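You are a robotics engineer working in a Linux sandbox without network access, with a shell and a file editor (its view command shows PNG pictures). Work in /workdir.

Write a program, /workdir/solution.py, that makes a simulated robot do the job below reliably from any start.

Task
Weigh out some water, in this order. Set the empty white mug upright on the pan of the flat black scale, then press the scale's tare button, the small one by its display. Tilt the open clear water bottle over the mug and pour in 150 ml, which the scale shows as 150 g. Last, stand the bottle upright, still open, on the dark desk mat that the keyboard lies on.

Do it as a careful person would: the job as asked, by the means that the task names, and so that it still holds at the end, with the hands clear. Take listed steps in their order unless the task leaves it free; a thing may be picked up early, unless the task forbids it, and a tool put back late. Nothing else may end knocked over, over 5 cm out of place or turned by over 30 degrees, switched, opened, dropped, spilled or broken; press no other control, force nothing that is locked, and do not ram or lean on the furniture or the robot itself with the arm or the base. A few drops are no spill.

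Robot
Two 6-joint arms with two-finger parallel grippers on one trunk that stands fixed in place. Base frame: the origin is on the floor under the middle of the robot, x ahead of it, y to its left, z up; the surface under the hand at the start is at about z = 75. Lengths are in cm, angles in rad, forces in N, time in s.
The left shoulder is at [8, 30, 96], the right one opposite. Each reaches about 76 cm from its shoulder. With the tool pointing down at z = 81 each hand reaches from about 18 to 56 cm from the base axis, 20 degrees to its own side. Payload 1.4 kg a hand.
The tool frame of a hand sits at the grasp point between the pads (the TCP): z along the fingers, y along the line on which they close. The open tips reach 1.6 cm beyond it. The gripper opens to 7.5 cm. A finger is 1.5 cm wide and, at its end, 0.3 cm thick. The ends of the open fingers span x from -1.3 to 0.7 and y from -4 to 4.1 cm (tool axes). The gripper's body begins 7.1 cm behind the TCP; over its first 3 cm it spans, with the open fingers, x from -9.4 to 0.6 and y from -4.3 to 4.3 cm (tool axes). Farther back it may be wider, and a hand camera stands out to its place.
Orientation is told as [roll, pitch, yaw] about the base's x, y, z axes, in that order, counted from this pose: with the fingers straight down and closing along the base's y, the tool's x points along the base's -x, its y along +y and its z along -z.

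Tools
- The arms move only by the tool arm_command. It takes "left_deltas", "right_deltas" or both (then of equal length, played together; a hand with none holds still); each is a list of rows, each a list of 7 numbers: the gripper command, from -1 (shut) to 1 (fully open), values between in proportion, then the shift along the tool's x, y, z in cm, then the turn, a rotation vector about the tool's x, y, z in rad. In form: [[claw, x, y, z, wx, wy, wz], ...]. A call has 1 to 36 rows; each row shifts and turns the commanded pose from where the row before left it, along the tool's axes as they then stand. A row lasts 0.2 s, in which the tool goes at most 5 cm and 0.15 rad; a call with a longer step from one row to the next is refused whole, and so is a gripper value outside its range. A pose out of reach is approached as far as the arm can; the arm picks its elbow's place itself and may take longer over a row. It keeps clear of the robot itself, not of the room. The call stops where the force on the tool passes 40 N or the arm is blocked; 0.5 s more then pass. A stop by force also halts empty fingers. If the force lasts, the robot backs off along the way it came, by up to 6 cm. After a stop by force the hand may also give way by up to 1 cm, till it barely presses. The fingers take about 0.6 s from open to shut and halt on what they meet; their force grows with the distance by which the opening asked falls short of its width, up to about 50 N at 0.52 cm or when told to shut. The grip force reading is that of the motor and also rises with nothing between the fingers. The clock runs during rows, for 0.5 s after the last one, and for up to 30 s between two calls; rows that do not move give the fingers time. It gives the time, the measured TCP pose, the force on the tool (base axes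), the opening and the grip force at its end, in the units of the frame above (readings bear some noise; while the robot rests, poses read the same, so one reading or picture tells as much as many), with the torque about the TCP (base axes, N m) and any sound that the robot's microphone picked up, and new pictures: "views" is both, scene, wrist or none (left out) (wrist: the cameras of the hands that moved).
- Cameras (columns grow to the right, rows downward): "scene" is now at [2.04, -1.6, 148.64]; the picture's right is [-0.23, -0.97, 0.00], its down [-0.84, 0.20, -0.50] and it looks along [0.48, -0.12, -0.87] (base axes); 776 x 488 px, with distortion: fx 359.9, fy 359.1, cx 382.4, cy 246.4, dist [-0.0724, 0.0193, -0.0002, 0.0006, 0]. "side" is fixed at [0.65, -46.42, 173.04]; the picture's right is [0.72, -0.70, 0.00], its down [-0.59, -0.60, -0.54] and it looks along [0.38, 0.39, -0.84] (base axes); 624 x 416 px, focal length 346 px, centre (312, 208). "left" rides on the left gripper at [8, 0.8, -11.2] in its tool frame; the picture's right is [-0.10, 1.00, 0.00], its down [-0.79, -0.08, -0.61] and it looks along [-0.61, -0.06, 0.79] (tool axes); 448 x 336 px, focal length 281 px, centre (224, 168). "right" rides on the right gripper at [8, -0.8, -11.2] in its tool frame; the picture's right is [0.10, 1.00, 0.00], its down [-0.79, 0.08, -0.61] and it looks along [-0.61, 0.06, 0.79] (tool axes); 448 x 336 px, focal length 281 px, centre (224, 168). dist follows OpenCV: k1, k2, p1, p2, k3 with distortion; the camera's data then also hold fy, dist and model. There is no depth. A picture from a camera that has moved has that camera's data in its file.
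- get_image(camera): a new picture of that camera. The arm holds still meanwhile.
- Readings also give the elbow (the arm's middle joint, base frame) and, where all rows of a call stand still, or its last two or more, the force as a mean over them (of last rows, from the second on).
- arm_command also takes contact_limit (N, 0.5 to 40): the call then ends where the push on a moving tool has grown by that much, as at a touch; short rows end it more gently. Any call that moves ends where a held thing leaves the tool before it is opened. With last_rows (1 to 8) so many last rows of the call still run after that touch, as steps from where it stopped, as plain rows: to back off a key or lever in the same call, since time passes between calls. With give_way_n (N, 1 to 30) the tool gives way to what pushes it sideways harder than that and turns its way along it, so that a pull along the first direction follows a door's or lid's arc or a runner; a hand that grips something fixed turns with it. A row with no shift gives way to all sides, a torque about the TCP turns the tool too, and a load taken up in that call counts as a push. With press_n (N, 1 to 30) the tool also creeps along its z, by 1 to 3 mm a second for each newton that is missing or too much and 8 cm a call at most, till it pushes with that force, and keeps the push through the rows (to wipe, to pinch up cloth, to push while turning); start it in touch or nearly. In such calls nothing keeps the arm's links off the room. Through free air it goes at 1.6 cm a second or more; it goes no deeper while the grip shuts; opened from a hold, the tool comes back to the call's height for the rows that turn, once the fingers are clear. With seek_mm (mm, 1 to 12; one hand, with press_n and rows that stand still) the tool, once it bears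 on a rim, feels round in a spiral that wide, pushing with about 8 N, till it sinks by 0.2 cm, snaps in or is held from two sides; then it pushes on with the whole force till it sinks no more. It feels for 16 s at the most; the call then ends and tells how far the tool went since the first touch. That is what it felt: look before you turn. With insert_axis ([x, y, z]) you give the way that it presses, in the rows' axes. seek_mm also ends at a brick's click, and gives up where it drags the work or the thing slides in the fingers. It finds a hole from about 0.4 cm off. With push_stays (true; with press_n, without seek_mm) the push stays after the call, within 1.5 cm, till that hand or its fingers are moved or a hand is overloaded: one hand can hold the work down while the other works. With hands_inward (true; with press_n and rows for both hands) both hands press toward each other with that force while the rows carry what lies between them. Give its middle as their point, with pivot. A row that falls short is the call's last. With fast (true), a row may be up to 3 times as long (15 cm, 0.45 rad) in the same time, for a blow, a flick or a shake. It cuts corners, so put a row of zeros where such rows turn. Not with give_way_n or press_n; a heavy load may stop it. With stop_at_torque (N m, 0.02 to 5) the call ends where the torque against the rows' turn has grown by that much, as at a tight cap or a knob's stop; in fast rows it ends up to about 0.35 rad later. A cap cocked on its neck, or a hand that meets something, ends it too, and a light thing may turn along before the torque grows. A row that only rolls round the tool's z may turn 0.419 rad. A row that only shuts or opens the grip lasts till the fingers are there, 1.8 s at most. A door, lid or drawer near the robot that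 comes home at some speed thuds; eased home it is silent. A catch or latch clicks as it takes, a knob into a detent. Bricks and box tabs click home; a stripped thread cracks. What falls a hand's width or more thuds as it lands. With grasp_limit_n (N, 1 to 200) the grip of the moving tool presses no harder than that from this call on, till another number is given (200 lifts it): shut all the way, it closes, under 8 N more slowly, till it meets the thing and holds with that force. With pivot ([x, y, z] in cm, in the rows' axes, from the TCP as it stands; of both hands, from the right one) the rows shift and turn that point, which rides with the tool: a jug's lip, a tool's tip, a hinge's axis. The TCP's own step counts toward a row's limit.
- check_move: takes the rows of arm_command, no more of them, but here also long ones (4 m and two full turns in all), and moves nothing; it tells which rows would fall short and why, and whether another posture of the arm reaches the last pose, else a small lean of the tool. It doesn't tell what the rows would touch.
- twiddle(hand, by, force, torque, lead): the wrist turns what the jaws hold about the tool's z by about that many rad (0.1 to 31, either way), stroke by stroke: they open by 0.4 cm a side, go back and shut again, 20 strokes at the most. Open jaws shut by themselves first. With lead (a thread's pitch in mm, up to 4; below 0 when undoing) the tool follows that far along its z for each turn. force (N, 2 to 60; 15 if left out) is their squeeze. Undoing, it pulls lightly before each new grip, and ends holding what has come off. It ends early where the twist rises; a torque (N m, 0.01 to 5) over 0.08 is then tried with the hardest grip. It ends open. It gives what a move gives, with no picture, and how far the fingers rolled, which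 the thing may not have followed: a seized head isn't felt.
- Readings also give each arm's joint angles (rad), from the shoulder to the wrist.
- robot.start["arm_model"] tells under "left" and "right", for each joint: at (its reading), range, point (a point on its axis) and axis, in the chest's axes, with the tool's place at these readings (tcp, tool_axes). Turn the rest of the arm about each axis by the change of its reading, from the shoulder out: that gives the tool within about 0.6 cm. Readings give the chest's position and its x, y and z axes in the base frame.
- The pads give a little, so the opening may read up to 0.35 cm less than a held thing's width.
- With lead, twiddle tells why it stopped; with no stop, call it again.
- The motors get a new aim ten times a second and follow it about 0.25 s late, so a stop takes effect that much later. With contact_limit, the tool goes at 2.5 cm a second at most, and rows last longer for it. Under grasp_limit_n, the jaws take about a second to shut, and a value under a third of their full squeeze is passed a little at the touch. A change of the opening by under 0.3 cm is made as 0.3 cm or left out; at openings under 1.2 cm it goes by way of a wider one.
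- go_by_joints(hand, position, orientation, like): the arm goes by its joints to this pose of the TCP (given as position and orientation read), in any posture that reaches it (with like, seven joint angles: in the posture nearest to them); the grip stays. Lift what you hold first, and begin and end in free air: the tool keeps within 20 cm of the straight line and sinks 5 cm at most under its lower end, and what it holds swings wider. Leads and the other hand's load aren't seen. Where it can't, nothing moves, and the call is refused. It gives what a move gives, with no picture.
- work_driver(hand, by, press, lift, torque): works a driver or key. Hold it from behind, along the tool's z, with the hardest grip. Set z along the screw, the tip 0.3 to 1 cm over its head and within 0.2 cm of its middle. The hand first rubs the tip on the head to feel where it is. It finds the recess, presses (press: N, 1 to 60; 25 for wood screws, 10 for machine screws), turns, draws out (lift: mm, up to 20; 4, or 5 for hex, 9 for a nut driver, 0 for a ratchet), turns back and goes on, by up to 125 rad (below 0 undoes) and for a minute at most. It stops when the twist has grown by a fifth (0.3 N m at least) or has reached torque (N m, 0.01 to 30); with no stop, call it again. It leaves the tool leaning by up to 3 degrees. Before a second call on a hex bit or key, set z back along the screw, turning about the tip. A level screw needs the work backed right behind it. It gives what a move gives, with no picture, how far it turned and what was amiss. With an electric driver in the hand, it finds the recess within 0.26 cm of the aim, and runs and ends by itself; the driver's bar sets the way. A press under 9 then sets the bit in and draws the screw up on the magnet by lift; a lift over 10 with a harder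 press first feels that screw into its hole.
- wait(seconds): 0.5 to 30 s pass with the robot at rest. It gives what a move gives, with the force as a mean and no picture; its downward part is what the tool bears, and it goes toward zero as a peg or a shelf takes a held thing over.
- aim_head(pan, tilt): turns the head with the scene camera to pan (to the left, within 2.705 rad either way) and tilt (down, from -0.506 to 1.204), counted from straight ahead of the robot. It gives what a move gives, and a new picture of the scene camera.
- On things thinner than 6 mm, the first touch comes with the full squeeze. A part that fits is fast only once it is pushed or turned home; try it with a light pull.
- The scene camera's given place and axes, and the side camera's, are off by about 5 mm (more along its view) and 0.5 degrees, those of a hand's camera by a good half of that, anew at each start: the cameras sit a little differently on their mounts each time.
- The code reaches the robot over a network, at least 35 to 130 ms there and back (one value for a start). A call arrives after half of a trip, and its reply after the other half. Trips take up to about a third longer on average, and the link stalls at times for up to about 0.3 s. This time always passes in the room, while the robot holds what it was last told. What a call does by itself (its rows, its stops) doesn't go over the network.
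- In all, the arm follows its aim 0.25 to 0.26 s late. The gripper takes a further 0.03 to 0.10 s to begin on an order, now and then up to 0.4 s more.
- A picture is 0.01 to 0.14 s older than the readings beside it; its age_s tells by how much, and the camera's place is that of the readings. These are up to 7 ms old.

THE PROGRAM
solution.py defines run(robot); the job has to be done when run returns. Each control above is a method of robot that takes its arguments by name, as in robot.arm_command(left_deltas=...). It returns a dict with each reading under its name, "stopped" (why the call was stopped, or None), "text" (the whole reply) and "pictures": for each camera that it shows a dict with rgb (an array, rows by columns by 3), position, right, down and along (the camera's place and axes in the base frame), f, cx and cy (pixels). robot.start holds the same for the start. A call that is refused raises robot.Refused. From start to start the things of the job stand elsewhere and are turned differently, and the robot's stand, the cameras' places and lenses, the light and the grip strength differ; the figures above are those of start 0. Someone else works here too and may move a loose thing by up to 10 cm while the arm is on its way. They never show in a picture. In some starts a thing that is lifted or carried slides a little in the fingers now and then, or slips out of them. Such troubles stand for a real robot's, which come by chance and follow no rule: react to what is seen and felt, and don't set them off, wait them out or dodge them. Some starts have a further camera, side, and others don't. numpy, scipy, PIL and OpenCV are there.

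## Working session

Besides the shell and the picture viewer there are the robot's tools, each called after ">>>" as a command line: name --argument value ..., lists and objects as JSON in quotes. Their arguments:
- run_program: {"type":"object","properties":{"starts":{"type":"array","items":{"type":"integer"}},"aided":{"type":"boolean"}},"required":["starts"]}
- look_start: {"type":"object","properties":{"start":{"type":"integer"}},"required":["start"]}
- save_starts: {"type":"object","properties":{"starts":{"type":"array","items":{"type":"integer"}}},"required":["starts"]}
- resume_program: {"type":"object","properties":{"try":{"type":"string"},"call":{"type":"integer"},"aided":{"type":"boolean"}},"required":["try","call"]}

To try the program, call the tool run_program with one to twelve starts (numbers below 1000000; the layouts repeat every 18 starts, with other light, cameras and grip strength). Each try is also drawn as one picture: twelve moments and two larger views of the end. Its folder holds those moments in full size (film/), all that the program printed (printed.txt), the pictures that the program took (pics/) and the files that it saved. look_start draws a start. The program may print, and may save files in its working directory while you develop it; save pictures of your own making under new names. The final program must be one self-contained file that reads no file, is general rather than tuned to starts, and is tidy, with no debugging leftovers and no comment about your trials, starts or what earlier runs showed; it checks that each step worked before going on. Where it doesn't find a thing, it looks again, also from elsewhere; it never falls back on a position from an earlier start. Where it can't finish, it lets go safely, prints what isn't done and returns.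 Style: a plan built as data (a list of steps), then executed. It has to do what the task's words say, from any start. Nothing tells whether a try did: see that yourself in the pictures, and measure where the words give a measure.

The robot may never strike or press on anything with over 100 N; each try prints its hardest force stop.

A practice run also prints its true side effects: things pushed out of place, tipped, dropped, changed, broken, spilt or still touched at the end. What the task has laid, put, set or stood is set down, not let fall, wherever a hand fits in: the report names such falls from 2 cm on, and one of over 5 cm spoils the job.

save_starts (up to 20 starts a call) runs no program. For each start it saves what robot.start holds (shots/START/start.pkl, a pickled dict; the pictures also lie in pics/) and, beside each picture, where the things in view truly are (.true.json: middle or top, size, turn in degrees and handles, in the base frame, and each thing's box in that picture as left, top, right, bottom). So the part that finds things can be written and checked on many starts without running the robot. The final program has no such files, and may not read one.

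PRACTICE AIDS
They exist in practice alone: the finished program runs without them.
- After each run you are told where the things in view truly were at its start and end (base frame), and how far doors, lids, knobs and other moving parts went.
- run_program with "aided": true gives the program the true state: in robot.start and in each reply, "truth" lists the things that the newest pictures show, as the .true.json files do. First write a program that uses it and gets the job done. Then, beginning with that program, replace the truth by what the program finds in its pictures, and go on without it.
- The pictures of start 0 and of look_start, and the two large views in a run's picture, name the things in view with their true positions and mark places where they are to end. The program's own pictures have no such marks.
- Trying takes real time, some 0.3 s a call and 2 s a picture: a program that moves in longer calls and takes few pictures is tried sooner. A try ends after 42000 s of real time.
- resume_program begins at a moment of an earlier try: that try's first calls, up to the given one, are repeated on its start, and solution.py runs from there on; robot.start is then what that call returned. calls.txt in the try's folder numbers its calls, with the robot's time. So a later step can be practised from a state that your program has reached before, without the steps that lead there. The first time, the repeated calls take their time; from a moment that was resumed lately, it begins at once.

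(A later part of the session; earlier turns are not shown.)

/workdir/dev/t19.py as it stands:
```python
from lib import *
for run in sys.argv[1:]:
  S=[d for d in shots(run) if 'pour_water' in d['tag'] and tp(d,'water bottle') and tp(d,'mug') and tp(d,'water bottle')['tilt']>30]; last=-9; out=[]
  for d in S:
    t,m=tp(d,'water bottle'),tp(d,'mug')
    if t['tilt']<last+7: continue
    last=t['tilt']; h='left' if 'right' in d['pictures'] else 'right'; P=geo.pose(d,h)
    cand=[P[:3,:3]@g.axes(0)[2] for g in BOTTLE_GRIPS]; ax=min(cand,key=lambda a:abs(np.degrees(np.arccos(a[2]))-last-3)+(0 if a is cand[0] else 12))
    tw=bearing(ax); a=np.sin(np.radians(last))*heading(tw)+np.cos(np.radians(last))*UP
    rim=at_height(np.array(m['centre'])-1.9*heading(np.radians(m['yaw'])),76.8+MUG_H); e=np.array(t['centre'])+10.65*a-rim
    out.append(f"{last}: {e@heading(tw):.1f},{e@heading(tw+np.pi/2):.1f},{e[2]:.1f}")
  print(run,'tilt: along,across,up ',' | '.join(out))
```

```bash
cd /workdir/dev; sed -n 1,330p src/h_job.py
```

```text
# ---------------------------------------------------------------- pouring

RUN_ON = 0.25               # s for which water still arrives after the picture that ends the pour


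class Gauge:
    """A cloud of guesses at the grams in the mug and at the tilt, in degrees, at which the bottle brims.

    Beyond that tilt the water runs as over a weir, and the brim recedes as it runs."""

    def __init__(self, grams, tilt, n=6000):
        self.rng, self.tilt = np.random.default_rng(0), tilt
        self.guesses = self.rng.uniform((grams, tilt, 1.3, 10), (grams, 105, 2.5, 25), (n, 4)).T

    @property
    def grams(self):
        return self.guesses[0]

    def flows(self):
        _, brim, weir, _ = self.guesses
        return weir * np.maximum(self.tilt - brim, 0) ** 2

    def tilt_for(self, flow, period):
        """The tilt that keeps up this flow through the next period, rather too low than too high."""
        _, brim, weir, grams_per_degree = self.guesses
        return np.percentile(brim + np.sqrt(flow / weir) + flow * period / grams_per_degree, 35)

    def advance(self, seconds, tilt):
        grams, brim, weir, grams_per_degree = self.guesses
        noise = self.rng.standard_t(3, self.guesses.shape)
        grams += 0.25 * noise[0]
        brim += 0.12 * noise[1]
        weir *= np.exp(0.02 * noise[2].clip(-4, 4))
        grams_per_degree *= np.exp(0.03 * noise[3].clip(-4, 4))
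        for self.tilt in np.interp(np.arange(8), (1, 5), (self.tilt, tilt)):
            run = np.minimum(self.flows(), 60) * seconds / 8
            grams += run
            brim += run / grams_per_degree

    def weigh(self, shown, steady=False):
        weights = (1 + ((self.grams - shown) / 4.5) ** 2) ** -4
        self.guesses = self.guesses[:, self.rng.choice(len(weights), len(weights), p=weights / weights.sum())]
        self.guesses[0] = shown if steady else self.grams.clip(shown - 6, shown + 6)


class Post:
    """A hand's camera at rest over the scale, with where the display and the mug show from there."""

    def __init__(self, hand, scale, mug):
        self.hand, view = hand, hand.rig.look(hand.name)
        self.scale, panel_quality = locate(view, panel_outline, scale, 5.0, PANEL_SPREAD, (-3, -1.5, 0, 1.5, 3))
        self.mug, mug_quality = locate(view, mug_outline, frame(origin=mug.foot), 5.0)
        self.reader = Reader(view, self.scale)
        self.good = panel_quality > 0.55 and mug_quality > 0.35 and self.reader.read(view, 0) is not None

    def look(self):
        return self.hand.rig.look(self.hand.name)

    def steady_reading(self, expected):
        """What the display shows once it has come to rest."""
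        last = None
        for _ in range(6):
            self.hand.rig.wait(0.8)
            grams = self.reader.read(self.look(), expected)
            if grams is not None and last is not None and abs(grams - last) <= 1:
                return grams
            last = grams
        raise Trouble("the display shows no steady number")


class Spout:
    """Tips the bottle over the mug, and keeps its mouth in place by sightings of the ring on its neck."""

    def __init__(self, hold, pour, rim):
        self.hold, self.hand, self.pour, self.rim = hold, hold.hand, pour, rim
        self.seat = np.linalg.inv(pour.grip.pose(np.zeros(3), 0))
        self.offset, self.spread = np.zeros(3), 1.5 ** 2 * np.eye(3)       # the true place less the read one

    @property
    def bottle(self):
        return shifted(self.hand.pose @ self.hold.slide @ self.seat, self.offset)

    @property
    def tilt(self):
        return np.arccos(min(self.bottle[2, 2], 1))

    @property
    def hand_tilt(self):
        """The tilt in degrees by the joints alone, which tell small changes more finely than the camera."""
        return np.degrees(np.arccos((self.hand.pose @ self.seat)[2, 2]))

    @property
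    def secure(self):
        """Whether the bottle is still well behind the fingertips."""
        return self.hold.firm and self.hold.slide[:3, 3] @ self.seat[:3, 0] < self.pour.grip.depth + 0.8

    def pose(self, tilt):
        return self.hold.amend(self.pour.pose(self.rim - self.offset, tilt))

    def miss(self):
        return self.pour.mouth(self.rim, self.tilt) - apply(self.bottle, BOTTLE_H * UP)

    def sight(self, post, view, reach):
        """Weigh in one sighting, which tells little along the line of sight; says whether the ring showed."""
        expected = shifted(self.bottle, apply(post.mug, MUG_H * UP) - self.rim)
        found, quality = locate(view, ring_outline, expected, reach, depths=(0,))
        self.spread = self.spread + 0.12 ** 2 * np.eye(3)
        if quality < 0.42:
            return False
        ring = apply(found, RING_H * UP)
        ray = unit(ring - view.eye)
        gain = self.spread @ np.linalg.inv(self.spread + 0.2 ** 2 * np.eye(3) + 5.0 ** 2 * np.outer(ray, ray))
        self.offset = self.offset + gain @ (ring - apply(expected, RING_H * UP))
        self.spread = self.spread - gain @ self.spread
        return True

    def swing(self, tilt, speed):
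        tilts = np.linspace(self.tilt, tilt, 2 + int(abs(tilt - self.tilt) / 0.07))[1:]
        self.hand.move([self.pose(a) for a in tilts], speed, 0.35)

    def nudge(self, *steps):
        """Tip on by these angles, a row for each, and take up half of the mouth's miss."""
        miss = self.miss()
        size = np.linalg.norm(miss)
        mend = miss * min(0.5, 0.7 / size) if size > 0.3 else np.zeros(3)
        tilts = self.tilt + np.cumsum([0, *steps])
        poses = [self.pose(tilts[0])] + [shifted(self.pose(a), mend) for a in tilts[1:]]
        if not self.hand.send([difference(a, b) for a, b in zip(poses, poses[1:])]):
            raise Trouble(f"the pouring hand was stopped: {self.hand.rig.reading['stopped']}")

    def run(self, post, gauge):
        """Let the water run at a rate that falls as the mug fills, and cut it off at the target."""
        period, clock, unread = 1.0, self.hand.rig.reading["time_s"], 0
        while self.tilt < TILTS[-1] and unread < 3 and self.secure:
            view, now = post.look(), self.hand.rig.reading["time_s"]
            period, clock = np.clip(now - clock, 0.8, 3), now
            gauge.advance(period, self.hand_tilt)
            shown = post.reader.read(view, gauge.grams.mean())
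            if shown is None or shown < gauge.grams.mean() - 25:
                unread += 1
            else:
                unread = 0
                gauge.weigh(shown)
            left = TARGET_G - gauge.grams.mean()
            if left <= gauge.flows().mean() * (RUN_ON + period / 2) + 0.3:
                break
            short = gauge.tilt_for(np.clip((left - 8) / 3.8, 3.0, 11), period) - gauge.tilt
            self.sight(post, view, 1.5)
            self.nudge(np.radians(np.clip(0.8 * short, -2.5, 0 if unread else 2.0)))
            self.hold.regard()
        self.nudge(*np.radians([-6, -4]))
        gauge.advance(RUN_ON, gauge.tilt)
        gauge.tilt = self.hand_tilt


# ---------------------------------------------------------------- the steps of the job

PARKS = ((0.9, -0.45, 1.5, 1.3, 0, 0), (1.7, -0.45, 1.5, 1.3, 0, 0))       # joints of the left arm
LOOKOUTS = [(swivel, -0.05, 1.55, 1.42, 0, 0) for swivel in (-0.6, 0.0, 0.7)]


@dataclass
class Kind:
    """How a thing is handled."""
    name: str
    outline: Callable           # what the hand that holds it sees of it
    squeeze: float              # N
    widths: tuple               # readings of the opening that show it between the fingers
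    opening: float              # the opening that frees it
    lift: float


MUG = Kind("mug", mug_outline, 200, (0.2, 1.3), PINCH_OPENING, SCALE_H + 2.5)
BOTTLE = Kind("bottle", held_bottle_outline, 14, (3.5, 7.0), 7.5, LIFT)         # its wall is thin


class Hold:
    """A thing in a hand, and how it has slid in the fingers since it was taken."""

    def __init__(self, hand, kind, planned, foot, balls, away):
        self.hand, self.kind, self.home = hand, kind, hand.pose
        self.error = np.linalg.inv(planned) @ self.home
        self.balls, self.away = balls, away                 # its bulk and the hand's way off it, in the tool frame
        self.seat, self.first_seat = np.linalg.inv(planned) @ frame(origin=foot), None

    @property
    def firm(self):
        return self.kind.widths[0] < self.hand.width < self.kind.widths[1]

    @property
    def slide(self):
        return np.eye(4) if self.first_seat is None else self.seat @ np.linalg.inv(self.first_seat)

    def amend(self, pose):
        """The pose of the hand that puts the thing where `pose` would have put it before it slid."""
        return pose @ np.linalg.inv(self.slide)

    def regard(self):
        """Look how the thing sits in the fingers."""
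        view = View(self.hand.rig.picture(self.hand.name))
        view.pose = self.hand.camera
        seat, quality = locate(view, self.kind.outline, self.seat, 2.2, HELD_SPREAD, (-1, 0, 1))
        if quality > 0.4:
            self.seat, self.first_seat = seat, seat if self.first_seat is None else self.first_seat
        self.hand.load = np.column_stack([apply(self.slide, self.balls[:, :3]), self.balls[:, 3]])

    def check(self):
        if not self.firm:
            raise Trouble(f"the {self.kind.name} is not between the fingers")
        self.regard()


class Job:
    """What is known of the desk and what has been done, with the actions of the plan."""

    def __init__(self, robot):
        self.rig, self.facts, self.doubts = Rig(robot), set(), 0
        self.scale = self.spots = self.mug = self.bottle = None
        self.mug_sightings, self.presses, self.posts = [], [], []
        self.hold = self.grip = self.pourer = self.pour = self.post = self.spout = None
        self.grams, self.wet = 0, False

    # ---- looking

    def columns(self):
        held = self.hold and self.hold.kind
        return ([] if held is MUG else self.mug.columns) + ([] if held is BOTTLE else bottle_columns(self.bottle))

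    def raise_to(self, hand, posture):
        q = np.array(posture) * (1 if hand.name == "left" else -1, 1, 1, 1, 1, 1)
        hand.travel(hand.arm.poses(q)[0], hand.space(floor=FREE_Z), 1.5)

    def park(self, posture=PARKS[0]):
        for hand in self.rig.hands.values():
            hand.rise()
        for hand in self.rig.hands.values():
            hand.opening = 7.5
            self.raise_to(hand, posture)

    def viewpoints(self):
        """Pictures of the desk, in batches that take more and more effort."""
        self.park()
        yield self.rig.look_round()
        if "head pan, tilt" in self.rig.reading:
            ahead, tilt = self.rig.reading["head pan, tilt"]
            views = []
            for pan in (ahead + 0.6, ahead - 0.6):
                self.rig.call("aim_head", pan=pan, tilt=tilt)
                views.append(self.rig.look("scene"))
            self.rig.call("aim_head", pan=ahead, tilt=tilt)
            yield views
        self.park(PARKS[1])
        yield self.rig.look_round()
        for hand in self.rig.hands.values():
            views = []
            for posture in LOOKOUTS:
                self.raise_to(hand, posture)
                views.append(self.rig.look(hand.name))
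            self.raise_to(hand, PARKS[0])
            yield views

    def recognise(self, views):
        """Note the things that these pictures show; returns the names of those still unknown."""
        doubt = 0.08 * (len(views) - 1)
        scale, evidence = find_scale(views)
        if evidence > 0.45 + doubt:
            self.scale = scale
        mat, evidence = find_mat(views)
        spots, rooms = find_spots(views, mat)
        if evidence > 0.45 + doubt and (rooms > 5.5).any():
            self.spots = spots, rooms
        foot, evidence = find_standing(views, bottle_score)
        self.bottle = foot if evidence > 0.55 + doubt else None
        foot, evidence = find_standing(views, mug_score)
        if self.scale is not None and np.linalg.norm(foot - self.scale[:3, 3]) < 7:
            foot, evidence = find_standing(views, mug_score, self.scale[2, 3], foot)
        self.mug = None
        if evidence > 0.55 + doubt:
            upright = (2, 2, 0.05, 0.002, 0.002, 0.002)
            self.mug_sightings = [(view, locate(view, mug_shadow, frame(origin=foot), 1.5, upright, (0,))[0]) for view in views]
            self.mug = Mug(foot, find_handle(self.mug_sightings))
        things = {"scale": self.scale, "mat": self.spots, "bottle": self.bottle, "mug": self.mug}
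        return [name for name, thing in things.items() if thing is None]

    def survey(self):
        """Find all things, from the more viewpoints the more often a thing was not where it seemed to be."""
        views, missing = [], []
        for effort, batch in enumerate(self.viewpoints(), 2):
            views += batch
            missing = self.recognise(views)
            if not missing and effort >= self.doubts:
                break
        if missing:
            raise Trouble(f"no picture shows the {' or the '.join(missing)}")
        if np.linalg.norm(self.mug.foot - self.scale[:3, 3]) > 4:
            self.facts.discard("mug set")

    def follow_bottle(self):
        """Note where the bottle stands now, if the room's cameras show it somewhere else."""
        foot, evidence = find_standing(self.rig.look_round(), bottle_score, near=self.bottle)
        if evidence > 0.6 and np.linalg.norm(foot - self.bottle) > 2.5:
            self.bottle = foot

    def sight(self, hand, what, outline, pose, spread=SPREAD):
        view = self.rig.look(hand.name)
        found, quality = locate(view, outline, pose, 4.0, spread)
        if quality < 0.38:
            self.doubts += 1
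            raise Trouble(f"the hand's camera does not see the {what} where it should be")
        return view, found

    def close_in(self, hand, what, outline, pose, station, gaps, spread=SPREAD):
        """Lead the hand through station(gap) for each gap, sighting anew the thing that should be at `pose`.

        Returns the motion that takes `pose` to where the thing last showed."""
        gaps, guess = list(gaps), pose
        for _ in range(len(gaps) + 4):
            _, found = self.sight(hand, what, outline, guess, spread)
            fix, guess = found @ np.linalg.inv(pose), level(found)
            if np.linalg.norm(difference(hand.pose, fix @ station(gaps[0]))[0]) < 0.5 + 0.14 * gaps[0]:
                gaps.pop(0)
            if not gaps:
                return fix
            hand.line(fix @ station(gaps[0]), 0.5)
        raise Trouble(f"the {what} does not stay in its place")

    # ---- holding
```

```bash
cd /workdir/dev; sed -n 331,640p src/h_job.py
```

```text
    def best_hand(self, plan):
        """The hand for which plan(hand) gives the highest merit, with the plan for it."""
        plans = {hand: plan(hand) for hand in self.rig.hands.values()}
        hand = max(plans, key=lambda h: plans[h][0] - 0.5 * (h.pose[2, 3] > FREE_Z + 3) * (plans[h][0] > 0))
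        if plans[hand][0] <= 0:
            raise Trouble("neither hand has room for it")
        return hand, plans[hand][1]

    def take(self, hold):
        hand, self.hold = hold.hand, hold
        lifted = shifted(hold.home, hold.kind.lift * UP)
        hand.grip(0, grasp_limit_n=hold.kind.squeeze)
        hold.check()
        hand.line(lifted, 0.35, 0.4)
        hold.check()
        hand.settle(hold.amend(lifted), 0.6)

    def carry_to(self, pose):
        hand = self.hold.hand
        hand.carry(self.hold.amend(pose), hand.space(self.columns()), 0.5)
        self.hold.check()

    def release(self):
        hold, self.hold = self.hold, None
        hold.hand.load = None
        hold.hand.grip(hold.kind.opening)
        hold.hand.line(hold.hand.pose @ frame(origin=hold.away), 0.35, 1.0)

    def let_go(self):
        """Stand whatever is held where it came from, or failing that where it is, and draw the hand off."""
        self.facts -= {"found", "mug held", "watching", "bottle held"}
        spout, self.spout, hold = self.spout, None, self.hold
        if hold is None:
            return
        with suppress(Trouble):
            hold.check()
            if spout is not None:
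                spout.swing(0, 0.6)
            self.carry_to(shifted(hold.home, hold.kind.lift * UP))
        if hold.firm:
            hold.hand.lower(shifted(hold.hand.pose, (hold.amend(hold.home) - hold.hand.pose)[2, 3] * UP))
        self.release()

    # ---- the mug

    def pick_mug(self):
        if not self.wet:
            self.facts.discard("tared")
        for _ in range(3):
            hand, grip = self.best_hand(lambda h: plan_pinch(
                h.space(bottle_columns(self.bottle), hand_balls(PINCH_OPENING), CLUTTER_Z), self.mug, self.scale))
            hand.opening = PINCH_OPENING
            hand.travel(grip.pose(self.mug, 7), hand.space(self.columns(), floor=CLUTTER_Z))
            view, found = self.sight(hand, "mug", mug_outline, frame(origin=self.mug.foot))
            self.mug_sightings.append((view, found))
            before = self.mug.handle
            self.mug = Mug(at_height(apply(found, MUG_H * UP), self.mug.foot[2]), find_handle(self.mug_sightings))
            if abs(wrap(self.mug.handle - before)) < 0.35:
                break
        hand.line(grip.pose(self.mug, 7))
        mug = frame(origin=self.mug.foot)
        fix = self.close_in(hand, "mug", mug_outline, mug, lambda gap: grip.pose(self.mug, gap), (7, 3.5))
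        hand.line(fix @ grip.pose(self.mug), 0.4)
        self.mug = Mug(at_height(apply(fix, self.mug.rim), self.mug.foot[2]), self.mug.handle)
        self.grip, here = grip, hand.pose
        self.take(Hold(hand, MUG, grip.pose(self.mug), self.mug.foot, balls_in(here, self.mug.balls), 7 * here[2, :3]))

    def follow_scale(self):
        """Note where the scale lies now, if the room's cameras show it somewhere else; says whether they do."""
        found, evidence = find_scale(self.rig.look_round(), self.scale)
        moved = evidence > 0.45 and np.linalg.norm(apply(found, DISPLAY) - apply(self.scale, DISPLAY)) > 2.5
        if moved:
            self.scale = found
        return moved

    def set_mug(self):
        hand = self.hold.hand
        for attempt in range(3):
            ease, goal = plan_mug_goal(hand.space(self.columns(), hand_balls(PINCH_OPENING), CLUTTER_Z), self.grip, self.mug, self.scale)
            if ease <= 0:
                raise Trouble("the pan is out of reach")
            rest = self.grip.pose(goal) @ self.hold.error
            self.carry_to(shifted(rest, 2.5 * UP))
            if attempt == 2 or not self.follow_scale():
                break
        hand.lower(self.hold.amend(rest))
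        self.mug = goal
        self.release()
        _, found = self.sight(hand, "mug", mug_outline, frame(origin=goal.foot))
        if np.linalg.norm((apply(found, MUG_H * UP) - goal.rim)[:2]) > 2.5:
            raise Trouble("the mug does not stand where it was set")

    def read_display(self, hand):
        view, found = self.sight(hand, "display", panel_outline, self.scale, PANEL_SPREAD)
        return Reader(view, found).read(view, 0)

    def press_tare(self, hand, axes, depth):
        """Press the button if the display is legible from there; says whether it then shows zero."""
        def station(gap):
            return tool_pose(axes, TIP, apply(self.scale, BUTTON) + gap * UP)

        hand.opening = 0
        hand.travel(station(5), hand.space(self.columns(), floor=CLUTTER_Z))
        if self.read_display(hand) is None:
            return False
        fix = self.close_in(hand, "display", panel_outline, self.scale, station, (5, 2), PANEL_SPREAD)
        hand.line(fix @ station(1.3), 0.4, 0.2)
        hand.follow(between(hand.pose, fix @ station(-depth)), 0.25, contact_limit=18)
        hand.line(fix @ station(5), 0.5, 1.0)
        self.scale = level(fix @ self.scale, self.scale[2, 3])
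        self.rig.wait(1.0)
        return self.read_display(hand) in (-1, 0, 1)

    def tare(self):
        for depth in (1.5, 1.7, 2.2, 2.6):
            hand, axes = self.best_hand(lambda h: plan_press(
                h, h.space(self.columns(), hand_balls(0), 70), self.scale, self.presses[-3:]))
            self.presses.append(axes)
            if self.press_tare(hand, axes, depth):
                return
        raise Trouble("the display does not go to zero")

    # ---- the bottle

    def plan_pouring(self, hand):
        """The first grip with which this hand has room to take the bottle and pour, or else the best: (merit, pour)."""
        best = -1, None
        for grip in BOTTLE_GRIPS:
            ease, _ = plan_approach(Space(hand.arm, hand_balls(7.5), self.mug.columns), grip, self.bottle, 0)
            if ease > max(best[0], 0) and best[0] < 0.7:
                room, pour = plan_pour(hand.arm, grip, self.mug, self.scale)
                best = max(best, (min(ease, room), pour), key=lambda plan: plan[0])
        return best

    def apart(self, hand, others):
        """Those posts from which the hand's camera sees the mug from another side than from any of `others`."""
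        def ray(pose):
            return unit((pose @ hand.camera)[:3, 3] - self.mug.rim - 4 * UP)

        return [pose for pose in self.posts if all(ray(pose) @ ray(other) < np.cos(0.45) for other in others)]

    def take_post(self, hand, poses, last_resort=None):
        """Bring the hand to the first of these poses from which the display and the mug show well."""
        tries = []
        while poses and len(tries) < 4:
            tries.append(poses[0])
            poses = [pose for pose in poses if np.linalg.norm((pose - poses[0]) @ hand.camera[:, 3]) > 4]
        for pose in tries if last_resort is None else [*tries[:2], last_resort]:
            with suppress(Trouble):
                hand.travel(pose, hand.space(self.columns(), floor=CLUTTER_Z), 1.0)
                self.post = Post(hand, self.scale, self.mug)
                if self.post.good:
                    return
        raise Trouble("no place is found from which the display and the mug show")

    def check_mug(self, post):
        """Make sure that the mug stands on the pan, and note where."""
        place = apply(np.linalg.inv(post.scale) @ post.mug, np.zeros(3))
        if abs(place[:2]).max() > 3.6:
            self.facts.discard("mug set")
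            raise Trouble("the mug is not on the pan")
        foot = at_height(apply(self.scale, place), self.scale[2, 3])
        if np.linalg.norm(foot - self.mug.foot) > 1.8:
            self.mug = Mug(foot, self.mug.handle)

    def watch(self):
        self.follow_bottle()
        plans = {hand: self.plan_pouring(hand) for hand in self.rig.hands.values()}
        watcher, self.pourer = sorted(plans, key=lambda h: (plans[h][0] > 0.3, -np.linalg.norm(h.arm.base - self.bottle)))
        ease, self.pour = plans[self.pourer]
        if ease <= 0:
            raise Trouble("neither hand has room to take the bottle and pour")
        if self.pourer.pose[2, 3] < FREE_Z:
            self.pourer.rise()
            self.raise_to(self.pourer, PARKS[0])
        self.posts = plan_watch(watcher, self.columns(), self.scale, self.mug, self.pour, self.pourer)
        watcher.opening = 7.5
        self.take_post(watcher, self.apart(watcher, self.posts[:1]) + self.posts)
        self.check_mug(self.post)
        if not self.wet and abs(self.post.steady_reading(0)) > 2:
            self.facts.discard("tared")
            raise Trouble("the display does not show zero")

    def pick_bottle(self):
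        self.follow_bottle()
        hand, grip, foot = self.pourer, self.pour.grip, self.bottle
        hand.opening = 7.5
        space = hand.space(self.mug.columns, hand_balls(7.5))
        ease, approach = plan_approach(space, grip, foot, self.pour.toward + self.pour.twist)
        if ease <= 0:
            raise Trouble("the hand has no room at the bottle")
        gaps = [8, 4.2]
        for gap in (12, 17):
            if merit(space, [[approach.pose(foot, back) for back in (gap - 2, gap)]])[0] < 0.4:
                break
            gaps.insert(0, gap)
        hand.travel(approach.pose(foot, gaps[0]), hand.space(self.columns(), hand_balls(7.5)))
        away = np.linalg.solve(approach.pose(foot), approach.pose(foot, 8))[:3, 3]
        try:
            fix = self.close_in(hand, "bottle", bottle_outline, frame(origin=foot), lambda gap: approach.pose(foot, gap), gaps)
        except Trouble:
            if np.linalg.norm((hand.pose[:3, 3] - foot)[:2]) < 7:
                hand.line(hand.pose @ frame(origin=away / 2), 0.35, 1.0)
            raise
        hand.line(fix @ approach.pose(foot), 0.3)
        self.bottle = at_height(apply(fix, foot + grip.height * UP), foot[2])
        self.take(Hold(hand, BOTTLE, approach.pose(self.bottle), self.bottle, grip.balls, away))

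    def aim(self, spout):
        """Sight the mouth of the tipped bottle from two sides, and bring it over the middle of the mug."""
        watcher, stations, sightings = self.post.hand, [], 0
        while True:
            self.hold.check()
            sightings += spout.sight(self.post, self.post.look(), 4.0)
            stations.append(watcher.pose)
            others = self.apart(watcher, stations)
            if sightings == 2 or len(stations) == 3 + (sightings == 0) or not others:
                break
            self.take_post(watcher, others, watcher.pose)
        if not sightings:
            raise Trouble("the bottle's mouth does not show over the mug")
        spout.swing(SAFE_TILT, 0.4)

    def pour_water(self):
        self.carry_to(self.pour.pose(self.mug.rim, 0))
        self.post = Post(self.post.hand, self.scale, self.mug)
        self.check_mug(self.post)
        self.spout = spout = Spout(self.hold, self.pour, self.mug.rim)
        spout.swing(SAFE_TILT, 0.5)
        self.aim(spout)
        self.grams = self.post.steady_reading(self.grams)
        gauge, self.wet = Gauge(self.grams, spout.hand_tilt), True
        for _ in range(4):
            if self.grams >= TARGET_G - 2:
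                break
            if not spout.secure:
                raise Trouble("the bottle is sliding out of the fingers")
            spout.run(self.post, gauge)
            self.grams = self.post.steady_reading(gauge.grams.mean())
            gauge.weigh(self.grams, steady=True)
        spout.swing(0, 0.5)
        self.spout = None
        if self.grams < TARGET_G - 5:
            raise Trouble(f"the scale shows only {self.grams} g")

    def stand_bottle(self):
        hand = self.hold.hand
        self.hold.check()
        space = hand.space(self.columns(), hand_balls(7.5), DESK_Z + 1)
        ease, (spot, approach) = plan_stand(space, self.pour.grip, *self.spots, hand.pose)
        if ease <= 0:
            raise Trouble("no free place on the mat is within reach")
        rest = approach.pose(spot) @ self.hold.error
        self.carry_to(shifted(rest, 3.0 * UP))
        hand.lower(self.hold.amend(rest))
        self.hold.away = np.linalg.solve(approach.pose(spot), approach.pose(spot, 8))[:3, 3]
        self.bottle = spot
        self.release()
        _, found = self.sight(hand, "bottle", bottle_outline, frame(origin=spot))
        if np.linalg.norm((apply(found, self.pour.grip.height * UP) - spot)[:2]) > 3.5:
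            raise Trouble("the bottle does not stand where it was set")


# ---------------------------------------------------------------- the plan

@dataclass
class Step:
    words: str
    action: Callable
    result: str                 # the fact that it brings about
    serves: str = None          # the fact that makes it needless

    def due(self, facts):
        return self.result not in facts and self.serves not in facts


PLAN = [
    Step("find the scale, the mug, the bottle and the mat", Job.survey, "found", serves="bottle set"),
    Step("pick up the mug", Job.pick_mug, "mug held", serves="mug set"),
    Step("set the mug on the scale's pan", Job.set_mug, "mug set"),
    Step("press the tare button", Job.tare, "tared"),
    Step("bring a camera over the display", Job.watch, "watching", serves="poured"),
    Step("pick up the bottle", Job.pick_bottle, "bottle held", serves="bottle set"),
    Step(f"pour in {TARGET_G} g", Job.pour_water, "poured"),
    Step("stand the bottle on the mat", Job.stand_bottle, "bottle set"),
    Step("draw the hands clear", Job.park, "clear"),
]
MOST_SETBACKS = 7


def run(robot):
    job, setbacks = Job(robot), 0
    while (due := [step for step in PLAN if step.due(job.facts)]) and setbacks < MOST_SETBACKS:
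        try:
            due[0].action(job)
            job.facts.add(due[0].result)
        except Trouble as trouble:
            print(f"Could not {due[0].words}: {trouble}.")
            setbacks += 1
            with suppress(Trouble):
                job.let_go()
    if due:
        with suppress(Trouble):
            job.park()
        print(f"Not done: {'; '.join(step.words for step in due)}.")
    else:
        print(f"Done; the scale shows {job.grams} g.")
```

```bash
cd /workdir/dev; cat src/g_plan.py; python3 t19.py 014_start11 014_start12 014_start13 014_start14 014_start15 014_start16 014_start17 2>&1 | cut -c1-200 | head -60
```

```text
# ---------------------------------------------------------------- choosing poses

CLUTTER_Z = DESK_Z + 1.8                    # top of the flat things that lie about
PINCH = np.array([-1.2, 0, -0.85])          # the point of the fingers that meets the mug's rim
TIP = np.array([-0.3, 0, 1.6])
PINCH_OPENING = 4.2
LIFT = 3.4
TILTS = np.radians([0, 12, 24, 36, 48, 55, 62, 71, 80, 88, 96, 102])
SAFE_TILT = TILTS[6]                        # no water runs yet
FIELD_OF_VIEW = np.array([0.67, 0.53])      # half angles of a hand's camera


def merit(space, poses, roomy=3.0):
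    """Ease of each row of poses: 1 or more if it is roomy, below 0 if it is not to be tried."""
    poses = np.asarray(poses)
    q = space.arm.joints(poses).reshape(len(poses), -1, 6)
    value = (space.arm.slack(q.reshape(-1, 6)).reshape(q.shape[:2]).min(1) - MIN_SLACK) / 0.2
    for k in np.array_split(np.flatnonzero(value > 0), 1 + (value > 0).sum() * q.shape[1] // 200):
        if len(k):
            gap = space.clearance(q[k].reshape(-1, 6)).reshape(len(k), -1).min(1)
            value[k] = np.minimum(value[k], (gap - 0.15 * roomy) / (0.85 * roomy))
    return np.minimum(value, 1 + 0.1 * (value - 1))


def best_of(options, merits, costs=0.0):
    """The option that is easiest for its cost: (merit, option)."""
    k = int(np.argmax(np.where(merits > 0, merits - np.asarray(costs), -9)))
    return merits[k], options[k]


def sight_gap(eye, points, balls):
    """By how much the lines of sight from `eye` to the points miss all of the balls."""
    lines, centres = np.asarray(points, float) - eye, balls[:, :3] - eye
    along = np.clip(lines @ centres.T / (lines * lines).sum(-1)[..., None], 0, 1)
    return (np.linalg.norm(along[..., None] * lines[..., None, :] - centres, axis=-1) - balls[:, 3]).min(-1)


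def in_sight(hand, poses, targets, opening):
    """For each pose of the hand: 1 if its camera sees all targets well past the fingers, below 0 if not."""
    cameras = np.asarray(poses) @ hand.camera
    seen = (targets - cameras[:, None, :3, 3]) @ cameras[:, :3, :3]
    border = (FIELD_OF_VIEW - abs(np.arctan2(seen[..., :2], seen[..., 2:]))).min((1, 2))
    past = sight_gap(hand.camera[:3, 3], apply(hand.camera, seen), hand_balls(opening)[:-4]).min(1) / 15
    return np.minimum(np.minimum(border, past) / 0.12, 1)


def circle(centre, radius, n=8):
    return centre + radius * Kinematics.ray(np.arange(n) * 2 * np.pi / n, np.full(n, np.pi / 2))


def display_corners(scale):
    return apply(scale, DISPLAY + np.array([(1, 1, 0), (1, -1, 0), (-1, -1, 0), (-1, 1, 0)]) * (*DISPLAY_SIZE, 0) / 2)


def bottle_columns(foot):
    return [(foot, BOTTLE_R, foot[2] + 15), (foot, 2.6, foot[2] + 17.5), (foot, 1.8, foot[2] + BOTTLE_H)]


def balls_in(pose, balls):
    """Balls of the base frame as the tool at `pose` sees them."""
    return np.column_stack([apply(np.linalg.inv(pose), balls[:, :3]), balls[:, 3]])


@dataclass
class Mug:
    foot: np.ndarray
    handle: float

    @property
    def rim(self):
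        return self.foot + MUG_H * UP

    @property
    def columns(self):
        return [(self.foot, MUG_R, self.rim[2]), (self.foot + 5.7 * heading(self.handle), 2.0, self.rim[2] - 0.5)]

    @property
    def balls(self):
        return np.array([[*(self.foot + h * UP), MUG_R] for h in (3.9, 7.0)]
                        + [[*(self.foot + 5.7 * heading(self.handle) + 5.5 * UP), 2.6]])


@dataclass
class MugGrip:
    """A pinch of the mug's wall from above, `side` round from its handle."""
    side: float
    facing: float
    dip: float

    def pose(self, mug, above=0.0):
        where = mug.handle + self.side
        rim = mug.rim + (MUG_R - 0.25) * heading(where)
        return tool_pose(tool_axes(where + self.facing, self.dip), PINCH, rim + above * UP)


def plan_mug_goal(space, grip, mug, scale):
    """How the mug is to stand on the pan, best with its handle away from the display: (merit, goal)."""
    spins = np.radians(np.arange(-120, 121, 15))
    goals = [Mug(scale[:3, 3], mug.handle + spin) for spin in spins]
    aside = bearing(scale[:3, 0]) - 0.7
    merits = merit(space, [[grip.pose(goal, h) for h in (0, 6)] for goal in goals])
    costs = 0.08 * abs(spins) + 0.3 * np.maximum(abs(wrap(mug.handle + spins - aside)) - 0.8, 0)
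    return best_of(goals, np.where(merits > 0, np.maximum(merits - costs, 0.01), -1))


def plan_pinch(space, mug, scale):
    """The best pinch for this arm to take the mug to the pan with: (merit, grip)."""
    grips = [MugGrip(*g) for g in itertools.product(np.radians(np.arange(60, 301, 15)), (-np.pi / 2, np.pi / 2),
                                                    np.radians([70, 82, 58]))]
    picks = merit(space, [[g.pose(mug, h) for h in (0, 7)] for g in grips])
    puts = [plan_mug_goal(space, g, mug, scale)[0] if pick > 0 else -1 for g, pick in zip(grips, picks)]
    costs = [0.6 * abs(g.dip - np.radians(70)) + 0.15 * max(0, 1.6 - abs(wrap(g.side))) for g in grips]
    return best_of(grips, np.minimum(picks, puts), costs)


def plan_press(hand, space, scale, tried):
    """The best axes, unlike those tried, for shut fingers on the button with the display in sight: (merit, axes)."""
    options = [tool_axes(*o) for o in itertools.product(np.radians(np.arange(-180, 180, 10)), np.radians([86, 78, 70, 60]))]
    poses = np.array([[tool_pose(axes, TIP, apply(scale, BUTTON) + h * UP) for h in (0, 2, 5)] for axes in options])
    sight = np.minimum(*(in_sight(hand, poses[:, k], display_corners(scale), 0) for k in (1, 2)))
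    steep = unit((poses[:, 2] @ hand.camera)[:, :3, 3] - apply(scale, DISPLAY))[:, 2]
    alike = [max([0] + [axes[:, 1] @ other[:, 1] - 0.6 for other in tried]) for axes in options]
    costs = 0.5 * (1 - sight) + 2 * np.maximum(0.85 - steep, 0) + 3 * np.array(alike)
    return best_of(options, merit(space, poses, 2.5), costs)


@dataclass
class BottleGrip:
    """A grip round the bottle, `height` above its foot and `depth` behind the TCP, the fingers `dip` below the horizon.

    With no roll, the hand's camera is below the fingers."""
    dip: float
    height: float
    depth: float
    roll: float = 0.0

    def axes(self, yaw):
        return tool_axes(yaw, self.dip) @ turn(self.roll * UP)

    def point(self, height):
        """The point of the bottle's axis at this height, in the tool frame."""
        return self.axes(0)[2] * (height - self.height) - self.depth * UP

    def pose(self, foot, yaw):
        return tool_pose(self.axes(yaw), self.point(0), foot)

    @cached_property
    def balls(self):
        heights = (3.2, 5.5, 8, 10.5, 13, 15, 16.7, 18.3, 20)
        return np.array([[*self.point(h), np.interp(h, *BOTTLE_SIDE) + 0.25 * (h > 4)] for h in heights])

    @cached_property
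    def shape(self):
        return np.vstack([hand_balls(2 * BOTTLE_R), self.balls])


BOTTLE_GRIPS = [BottleGrip(np.radians(dip), *rest) for dip, *rest in
                ((21, 9.0, 1.0), (15, 10.3, 1.1), (28, 8.4, 0.5), (28, 9.2, 1.0, np.pi), (38, 9.2, 0.6, np.pi))]


@dataclass
class Approach:
    """The way of the open hand to a grip on the bottle, rising by `slope` as it backs off."""
    grip: BottleGrip
    yaw: float
    slope: float

    def pose(self, foot, back=0.0):
        return shifted(self.grip.pose(foot, self.yaw), back * (self.slope * UP - heading(self.yaw)))


def plan_approach(space, grip, foot, facing, step=5):
    """The best approach to a bottle that stands at `foot`: (merit, approach)."""
    options = [Approach(grip, yaw, slope) for yaw in np.radians(np.arange(-180, 180, step)) for slope in (0.15, 0.5, 1.0)]
    poses = [[o.pose(foot, back) for back in (0, 2.5, 5, 8)] + [o.pose(foot + LIFT * UP)] for o in options]
    return best_of(options, merit(space, poses, 2.5), [0.12 * abs(wrap(o.yaw - facing)) + 0.25 * o.slope for o in options])


def plan_stand(space, grip, spots, rooms, here):
    """The best of the free spots on the mat for the bottle: (merit, (spot, approach))."""
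    costs = 0.25 * np.maximum(7.5 - rooms, 0) + 0.015 * np.linalg.norm(spots - here[:3, 3], axis=1)
    order = np.argsort(costs)[:40]
    plans = [plan_approach(space, grip, spots[k], bearing(here[:3, 2]), 10) for k in order]
    return best_of([(spots[k], plan[1]) for k, plan in zip(order, plans)], np.array([plan[0] for plan in plans]), costs[order])


def mouth_track(grip, twist):
    """How far the mouth stays back from the middle of the mug's rim, and above it, at each of TILTS."""
    track = []
    for tilt in TILTS:
        back = np.interp(np.degrees(tilt), (0, 48, 64), (13, 1.5, 0.8))
        axes = turn((0, tilt, 0)) @ grip.axes(twist)
        centres, radii = (grip.shape[:, :3] - grip.point(BOTTLE_H)) @ axes.T - (back, 0, 0), grip.shape[:, 3]
        side = np.maximum(np.linalg.norm(centres[:, :2], axis=1) - MUG_R, 0)
        reach = radii + (2.6 if tilt <= SAFE_TILT else 1.2)
        over_mug = (np.sqrt(np.maximum(reach ** 2 - side ** 2, 0)) - centres[:, 2])[side < reach]
        over_pan = radii + 2.0 - MUG_H - centres[:, 2]
        track.append((back, max(*over_mug, *over_pan)))
    return np.array(track)


@dataclass
class Pour:
    """The bottle tips towards `toward`; upright, the fingers point `twist` round from there."""
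    grip: BottleGrip
    toward: float
    twist: float
    track: np.ndarray

    def mouth(self, rim, tilt):
        back, above = (np.interp(tilt, TILTS, values) for values in self.track.T)
        return rim - back * heading(self.toward) + above * UP

    def pose(self, rim, tilt):
        axes = turn(tilt * heading(self.toward + np.pi / 2)) @ self.grip.axes(self.toward + self.twist)
        return tool_pose(axes, self.grip.point(BOTTLE_H), self.mouth(rim, tilt))


def plan_pour(arm, grip, mug, scale):
    """The best way to tip the bottle: mouth low, from beside the display, its weight on a finger: (merit, pour)."""
    tracks = {twist: mouth_track(grip, twist) for twist in np.radians([35, 45, 60, 75, 90, -35, -45, -60, -75, -90])}
    options = [Pour(grip, toward, *item) for toward in np.radians(np.arange(-180, 180, 7.5)) for item in tracks.items()]
    poses = [[o.pose(mug.rim, tilt) for tilt in TILTS] for o in options]
    merits = np.minimum(merit(Space(arm, grip.shape, mug.columns, floor=CLUTTER_Z), poses, 1.2),
                        merit(Space(arm, grip.shape, floor=DESK_Z), poses))
    sideways = np.array([np.cos(o.toward - bearing(scale[:3, 0])) for o in options])
    costs = 0.7 * np.maximum(sideways + 0.2, 0) + [0.12 * o.track[7:10, 1].mean() + 0.5 * np.cos(o.twist) for o in options]
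    return best_of(options, merits, costs)


def plan_watch(hand, columns, scale, mug, pour, pourer):
    """Poses, the best first, from which the free hand sees the display and the bottle's mouth over the mug."""
    rng, n = np.random.default_rng(1), 50000
    display = apply(scale, DISPLAY)
    rings = [apply(pour.pose(mug.rim, tilt), pour.grip.point(RING_H)) for tilt in (SAFE_TILT, TILTS[8])]
    targets = np.array([*display_corners(scale), mug.rim, *rings])
    away, elevation = rng.uniform(20, 38, n), rng.uniform(*np.radians([42, 80]), n)
    eyes = display + away[:, None] * Kinematics.ray(rng.uniform(-np.pi, np.pi, n), np.pi / 2 - elevation)
    along = unit(unit(targets[2:6] - eyes[:, None]).mean(1) + rng.normal(0, 0.2, (n, 3)))
    right = unit(np.cross(UP, along))
    right = unit(right + np.tan(rng.uniform(-1.2, 1.2, (n, 1))) * np.cross(along, right))
    cameras = np.tile(np.eye(4), (n, 1, 1))
    cameras[:, :3, :3], cameras[:, :3, 3] = np.stack([right, np.cross(along, right), along], -1), eyes
    poses = cameras @ np.linalg.inv(hand.camera)
    sight = in_sight(hand, poses, targets, 7.5)
    cost = 0.04 * away + 0.05 * np.maximum(away - 32, 0) + 2.5 * np.maximum(abs(elevation - np.radians(64)) - 0.2, 0)
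    cost += np.maximum(0.55 - abs(unit(rings[0] - eyes) @ heading(pour.toward)), 0)
    keep = np.flatnonzero((sight > 0.15) & (hand.arm.slack(hand.arm.joints(poses)) > 0.12))
    keep = keep[np.argsort((cost - sight)[keep])[:1500]]
    if not len(keep):
        return []
    poses, eyes, sight, cost = poses[keep], eyes[keep], sight[keep], cost[keep]

    tipped = [pour.pose(mug.rim, tilt) for tilt in np.radians([0, 25, 50, 70, 90])]
    centres, radii = pourer.arm.balls(pourer.arm.joints(tipped), pour.grip.shape)
    space = Space(hand.arm, hand_balls(7.5), columns, (centres.reshape(1, -1, 3), np.tile(radii, len(tipped))), CLUTTER_Z)
    ease = merit(space, poses[:, None], 4.5)
    blocks = np.column_stack([centres[2:, :-5].reshape(-1, 3), np.tile(radii[:-5] - 0.6, 3)])
    gaps = np.array([min(sight_gap(eye, targets, blocks).min(), sight_gap(eye, targets[:4], mug.balls).min()) for eye in eyes])
    score = np.minimum.reduce([sight, ease, gaps / 1.5]) - cost
    return [poses[k] for k in np.argsort(-score) if ease[k] > 0.25 and gaps[k] > 0]
014_start11 tilt: along,across,up  61: 5.1,11.1,9.5 | 68: 9.4,-11.2,8.6 | 76: 2.6,8.7,8.1 | 83: 3.6,9.7,7.6
014_start12 tilt: along,across,up  60: 18.0,-4.9,10.8 | 68: 11.6,-10.8,8.5 | 76: 12.4,-11.3,7.5 | 83: 2.0,8.0,7.1
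014_start13 tilt: along,across,up  60: 0.2,6.8,8.4 | 68: 9.1,-10.9,5.5 | 76: 9.3,-11.4,5.1 | 83: 9.5,-11.3,4.8
014_start14 tilt: along,across,up  64: 5.0,8.5,9.5 | 72: 13.7,-10.2,8.7 | 80: 0.6,5.1,7.8
014_start15 tilt: along,across,up  61: 9.9,-10.1,10.5 | 69: 10.9,-10.8,9.1 | 76: 11.3,-11.1,7.9 | 83: 11.9,-11.5,7.6
014_start16 tilt: along,across,up  60: 4.5,-9.6,9.0 | 68: 11.1,-9.9,8.6 | 76: 3.6,7.9,7.8 | 83: 3.3,8.1,7.8
014_start17 tilt: along,across,up  68: 8.1,-9.5,10.7 | 75: 2.8,8.7,8.5 | 82: 2.8,8.9,7.4
```

```bash
cd /workdir/dev; cat t19.py; cat devtools.py; cat lib.py | head -60; ls ../runs/014_start12 | head -30
```

```text
from lib import *
for run in sys.argv[1:]:
  S=[d for d in shots(run) if 'pour_water' in d['tag'] and tp(d,'water bottle') and tp(d,'mug') and tp(d,'water bottle')['tilt']>30]; last=-9; out=[]
  for d in S:
    t,m=tp(d,'water bottle'),tp(d,'mug')
    if t['tilt']<last+7: continue
    last=t['tilt']; h='left' if 'right' in d['pictures'] else 'right'; P=geo.pose(d,h)
    cand=[P[:3,:3]@g.axes(0)[2] for g in BOTTLE_GRIPS]; ax=min(cand,key=lambda a:abs(np.degrees(np.arccos(a[2]))-last-3)+(0 if a is cand[0] else 12))
    tw=bearing(ax); a=np.sin(np.radians(last))*heading(tw)+np.cos(np.radians(last))*UP
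    rim=at_height(np.array(m['centre'])-1.9*heading(np.radians(m['yaw'])),76.8+MUG_H); e=np.array(t['centre'])+10.65*a-rim
    out.append(f"{last}: {e@heading(tw):.1f},{e@heading(tw+np.pi/2):.1f},{e[2]:.1f}")
  print(run,'tilt: along,across,up ',' | '.join(out))

# ---- development only
import pickle, sys, time, traceback
np.set_printoptions(precision=2,suppress=True,linewidth=200)
_log=open('log.txt','w'); _n=[0]; _S={}
def log(*a): print(*a,file=_log,flush=True)
def _stack(): return '/'.join(f.name for f in traceback.extract_stack()[:-2] if f.filename==__file__ and not f.name.startswith('_') and f.name not in('run','<listcomp>','<lambda>','call','send','follow','move','look'))
_call=Rig.call
def _logged(self,tool,**k):
    _S['rig']=self; r=_call(self,tool,**k); _n[0]+=1
    if r.get('pictures'):
        d={a:b for a,b in self.reading.items() if a not in('arm_model',)}; d['tag']=_stack(); _S['shot']=d
        pickle.dump(d,open(f"shot_{_n[0]:03d}_{'_'.join(r['pictures'])}.pkl",'wb'))
    if tool=='arm_command':
        h=self.hands['left' if 'left_deltas' in k else 'right']
        log(f"#{_n[0]} t{self.reading['time_s']:.1f} {_stack()} {h.name[0]} n{len(k[h.name+'_deltas'])}",h.pose[:3,3],'F',h.read('wrist_force'),'w',h.width,h.read('grasp_force'),r.get('stopped') or '')
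    if 'reach' in r['text'] or 'sound' in r['text'] or 'heard' in r['text']:
        log('   TEXT',[l for l in r['text'].split('\n') if not any(l.startswith(p) for p in('left_','right_','chest','time','head','left joints','right joints'))])
    return r
Rig.call=_logged
def true(name):
    for t in _S['rig'].reading.get('truth',[]):
        if t['name']==name: return t
_locate=locate
def locate(view,outline,pose,*a,**k):
    f,q=_locate(view,outline,pose,*a,**k)
    if outline is not mug_shadow and view.play!=5 or (a[1:2]==(HELD_SPREAD,) and pickle.dump((outline.__name__,pose,f,q),open(f'held_{_n[0]:03d}.pkl','wb')) or a[1:2]==(HELD_SPREAD,) and _S.update(q=q)):
        s,r=difference(pose,f); log(f'#{_n[0]}    locate {outline.__name__} q {q:.2f} at',f[:3,3],'d',(f-pose)[:3,3],'rot',np.degrees(r).round(1))
        pickle.dump((outline.__name__,pose,f,q),open(f'fit_{_n[0]:03d}_{outline.__name__}.pkl','wb'))
    return f,q
_read=Reader.read
def _r(self,view,e):
    v=_read(self,view,e); t=true('water bottle'); log(f'#{_n[0]}    READ',v,'exp',round(e),'true tilt',t and t['tilt']); return v
Reader.read=_r
_rec=Job.recognise
def _recog(self,views):
    m=_rec(self,views); log('FOUND missing',m,'scale',None if self.scale is None else (self.scale[:3,3],round(np.degrees(bearing(self.scale[:3,0])))),'mug',self.mug,'bottle',self.bottle); return m
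Job.recognise=_recog
for _f in ('find_standing','find_flat'):
    def _w(*a,_g=globals()[_f],**k):
        r=_g(*a,**k); log('   ',_g.__name__,a[1].__name__,len(a[0]),r[0] if r[0].ndim==1 else r[0][:3,3],round(r[1],2)); return r
    globals()[_f]=_w
_nudge=Spout.nudge
def _nd(self,*s):
    b=self.bottle; log('      NUDGE t',self.hand.rig.reading['time_s'],'cmd',np.degrees(self.tilt).round(2),'meas',self.hand_tilt.round(2),'step',np.degrees(s).round(2),'miss',self.miss(),'off',self.offset); _nudge(self,*s)
Spout.nudge=_nd
_run=run
def run(robot):
    try: _run(robot)
    except Exception: log(traceback.format_exc()); print("FAILED",traceback.format_exc()[-420:])
_let=Job.let_go
def _lg(self): log('TROUBLE',traceback.format_exc().strip().split('\n')[-1]); _let(self)
Job.let_go=_lg
_reg=Hold.regard
def _rg(self):
    _reg(self); S=self.slide; log(f'#{_n[0]}    SLIDE {self.kind.name} q {_S["q"]:.2f}',S[:3,3],np.degrees(Rotation.from_matrix(S[:3,:3]).as_rotvec()).round(1),'seat',apply(self.seat,9*UP))
Hold.regard=_rg
import glob as _g
for _f in sorted(_g.glob('/workdir/dev/src/*.py')): exec(compile(open(_f).read(),_f,'exec'))
import geo
np.set_printoptions(precision=2,suppress=True,linewidth=200)
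import pickle, glob, os, sys, time
def shots(run,cam=None):
    out=[]
    for f in sorted(glob.glob(f'/workdir/runs/{run}*/shot_*.pkl')):
        d=pickle.load(open(f,'rb')); d['file']=f
        if cam is None or cam in d['pictures']: out.append(d)
    return out
def tile(ims,cols,out='m1.png'):
    ims=[np.dstack([i]*3) if i.ndim==2 else i for i in ims]
    h=max(i.shape[0] for i in ims); w=max(i.shape[1] for i in ims); rows=(len(ims)+cols-1)//cols
    M=np.zeros((rows*h,cols*w,3),np.uint8)
    for k,i in enumerate(ims): M[k//cols*h:k//cols*h+i.shape[0],k%cols*w:k%cols*w+i.shape[1]]=i
    cv2.imwrite('/workdir/dev/'+out,M[...,::-1])
def plane(view,o,a,b,ra,rb,k,grid=True,gamma=.7):
    A,B=np.meshgrid(np.arange(*ra,1/k),np.arange(*rb,1/k)); im=cv2.remap(view.rgb,view.project(np.array(o)+A[...,None]*a+B[...,None]*b).astype(np.float32),None,cv2.INTER_CUBIC)
    im=(255*(im/255.)**gamma).astype(np.uint8)
    if grid:
        for i in range(int(np.ceil(ra[0])),int(ra[1])+1):
            for j in range(int(np.ceil(rb[0])),int(rb[1])+1):
                cv2.circle(im,(int(round((i-ra[0])*k)),int(round((j-rb[0])*k))),2 if i%5==0 and j%5==0 else 0,(255,0,0) if i or j else (0,255,0),-1)
    return im

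_rig=[]
def view_of(d,cam):
    "View of a saved shot or start, with the robot's balls"
    if not _rig: _rig.append(Rig(type('F',(),{'start':geo.start(1)})))
    rig=_rig[0]; rig.reading.update({k:v for k,v in d.items() if k!='pictures'})
    return View(d['pictures'][cam],rig.balls())
def layout(s):
    T=geo.truth(s); t=T['parts scale pan']; scale=frame(turn(UP*np.radians(t['yaw']+90)),t['top'])
    def c(n): return at_height(T[n]['centre'],75) if n in T else None
    return scale,(Mug(c('mug')-1.9*heading(np.radians(T['mug']['yaw'])),np.radians(T['mug']['yaw'])) if 'mug' in T else None),c('water bottle')
def overlay(view,outline,pose,k=2,box=None,gamma=.75):
    im=cv2.resize((255*(view.rgb/255.)**gamma).astype(np.uint8),None,fx=k,fy=k,interpolation=cv2.INTER_CUBIC); U=[]
    for o,P in zip(*((outline,pose) if isinstance(outline,list) else ([outline],[pose]))):
        for l in o(apply(np.linalg.inv(P),view.eye)):
            X=apply(P,l.points); u=view.project(X); U.append(u)
            for p,s in zip((u+.5)*k-.5,view.shows(X)): cv2.circle(im,(int(round(p[0])),int(round(p[1]))),1,(255,0,0) if s else (0,0,255),-1)
    if box:
        c=(np.vstack(U).min(0)+np.vstack(U).max(0))/2*k; im=cv2.getRectSubPix(im,box,(float(round(c[0])+.5),float(round(c[1])+.5)))
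    return im

def tp(d,n):
    for t in d.get('truth',[]):
        if t['name']==n: return t
def shot(run,n): return pickle.load(open(glob.glob(f'/workdir/runs/{run}*/shot_{n:03d}_*.pkl')[0],'rb'))
calls.txt
film
film.png
fit_009_mug_outline.pkl
fit_012_mug_outline.pkl
fit_017_mug_outline.pkl
fit_036_mug_outline.pkl
fit_039_panel_outline.pkl
fit_042_panel_outline.pkl
fit_043_panel_outline.pkl
fit_045_panel_outline.pkl
fit_048_panel_outline.pkl
fit_054_panel_outline.pkl
fit_058_mug_outline.pkl
fit_058_panel_outline.pkl
fit_066_bottle_outline.pkl
fit_070_bottle_outline.pkl
fit_073_bottle_outline.pkl
fit_075_bottle_outline.pkl
fit_089_mug_outline.pkl
fit_089_panel_outline.pkl
fit_095_ring_outline.pkl
fit_097_mug_outline.pkl
fit_097_panel_outline.pkl
fit_099_ring_outline.pkl
fit_106_ring_outline.pkl
fit_109_ring_outline.pkl
fit_112_ring_outline.pkl
fit_115_ring_outline.pkl
fit_118_ring_outline.pkl
```

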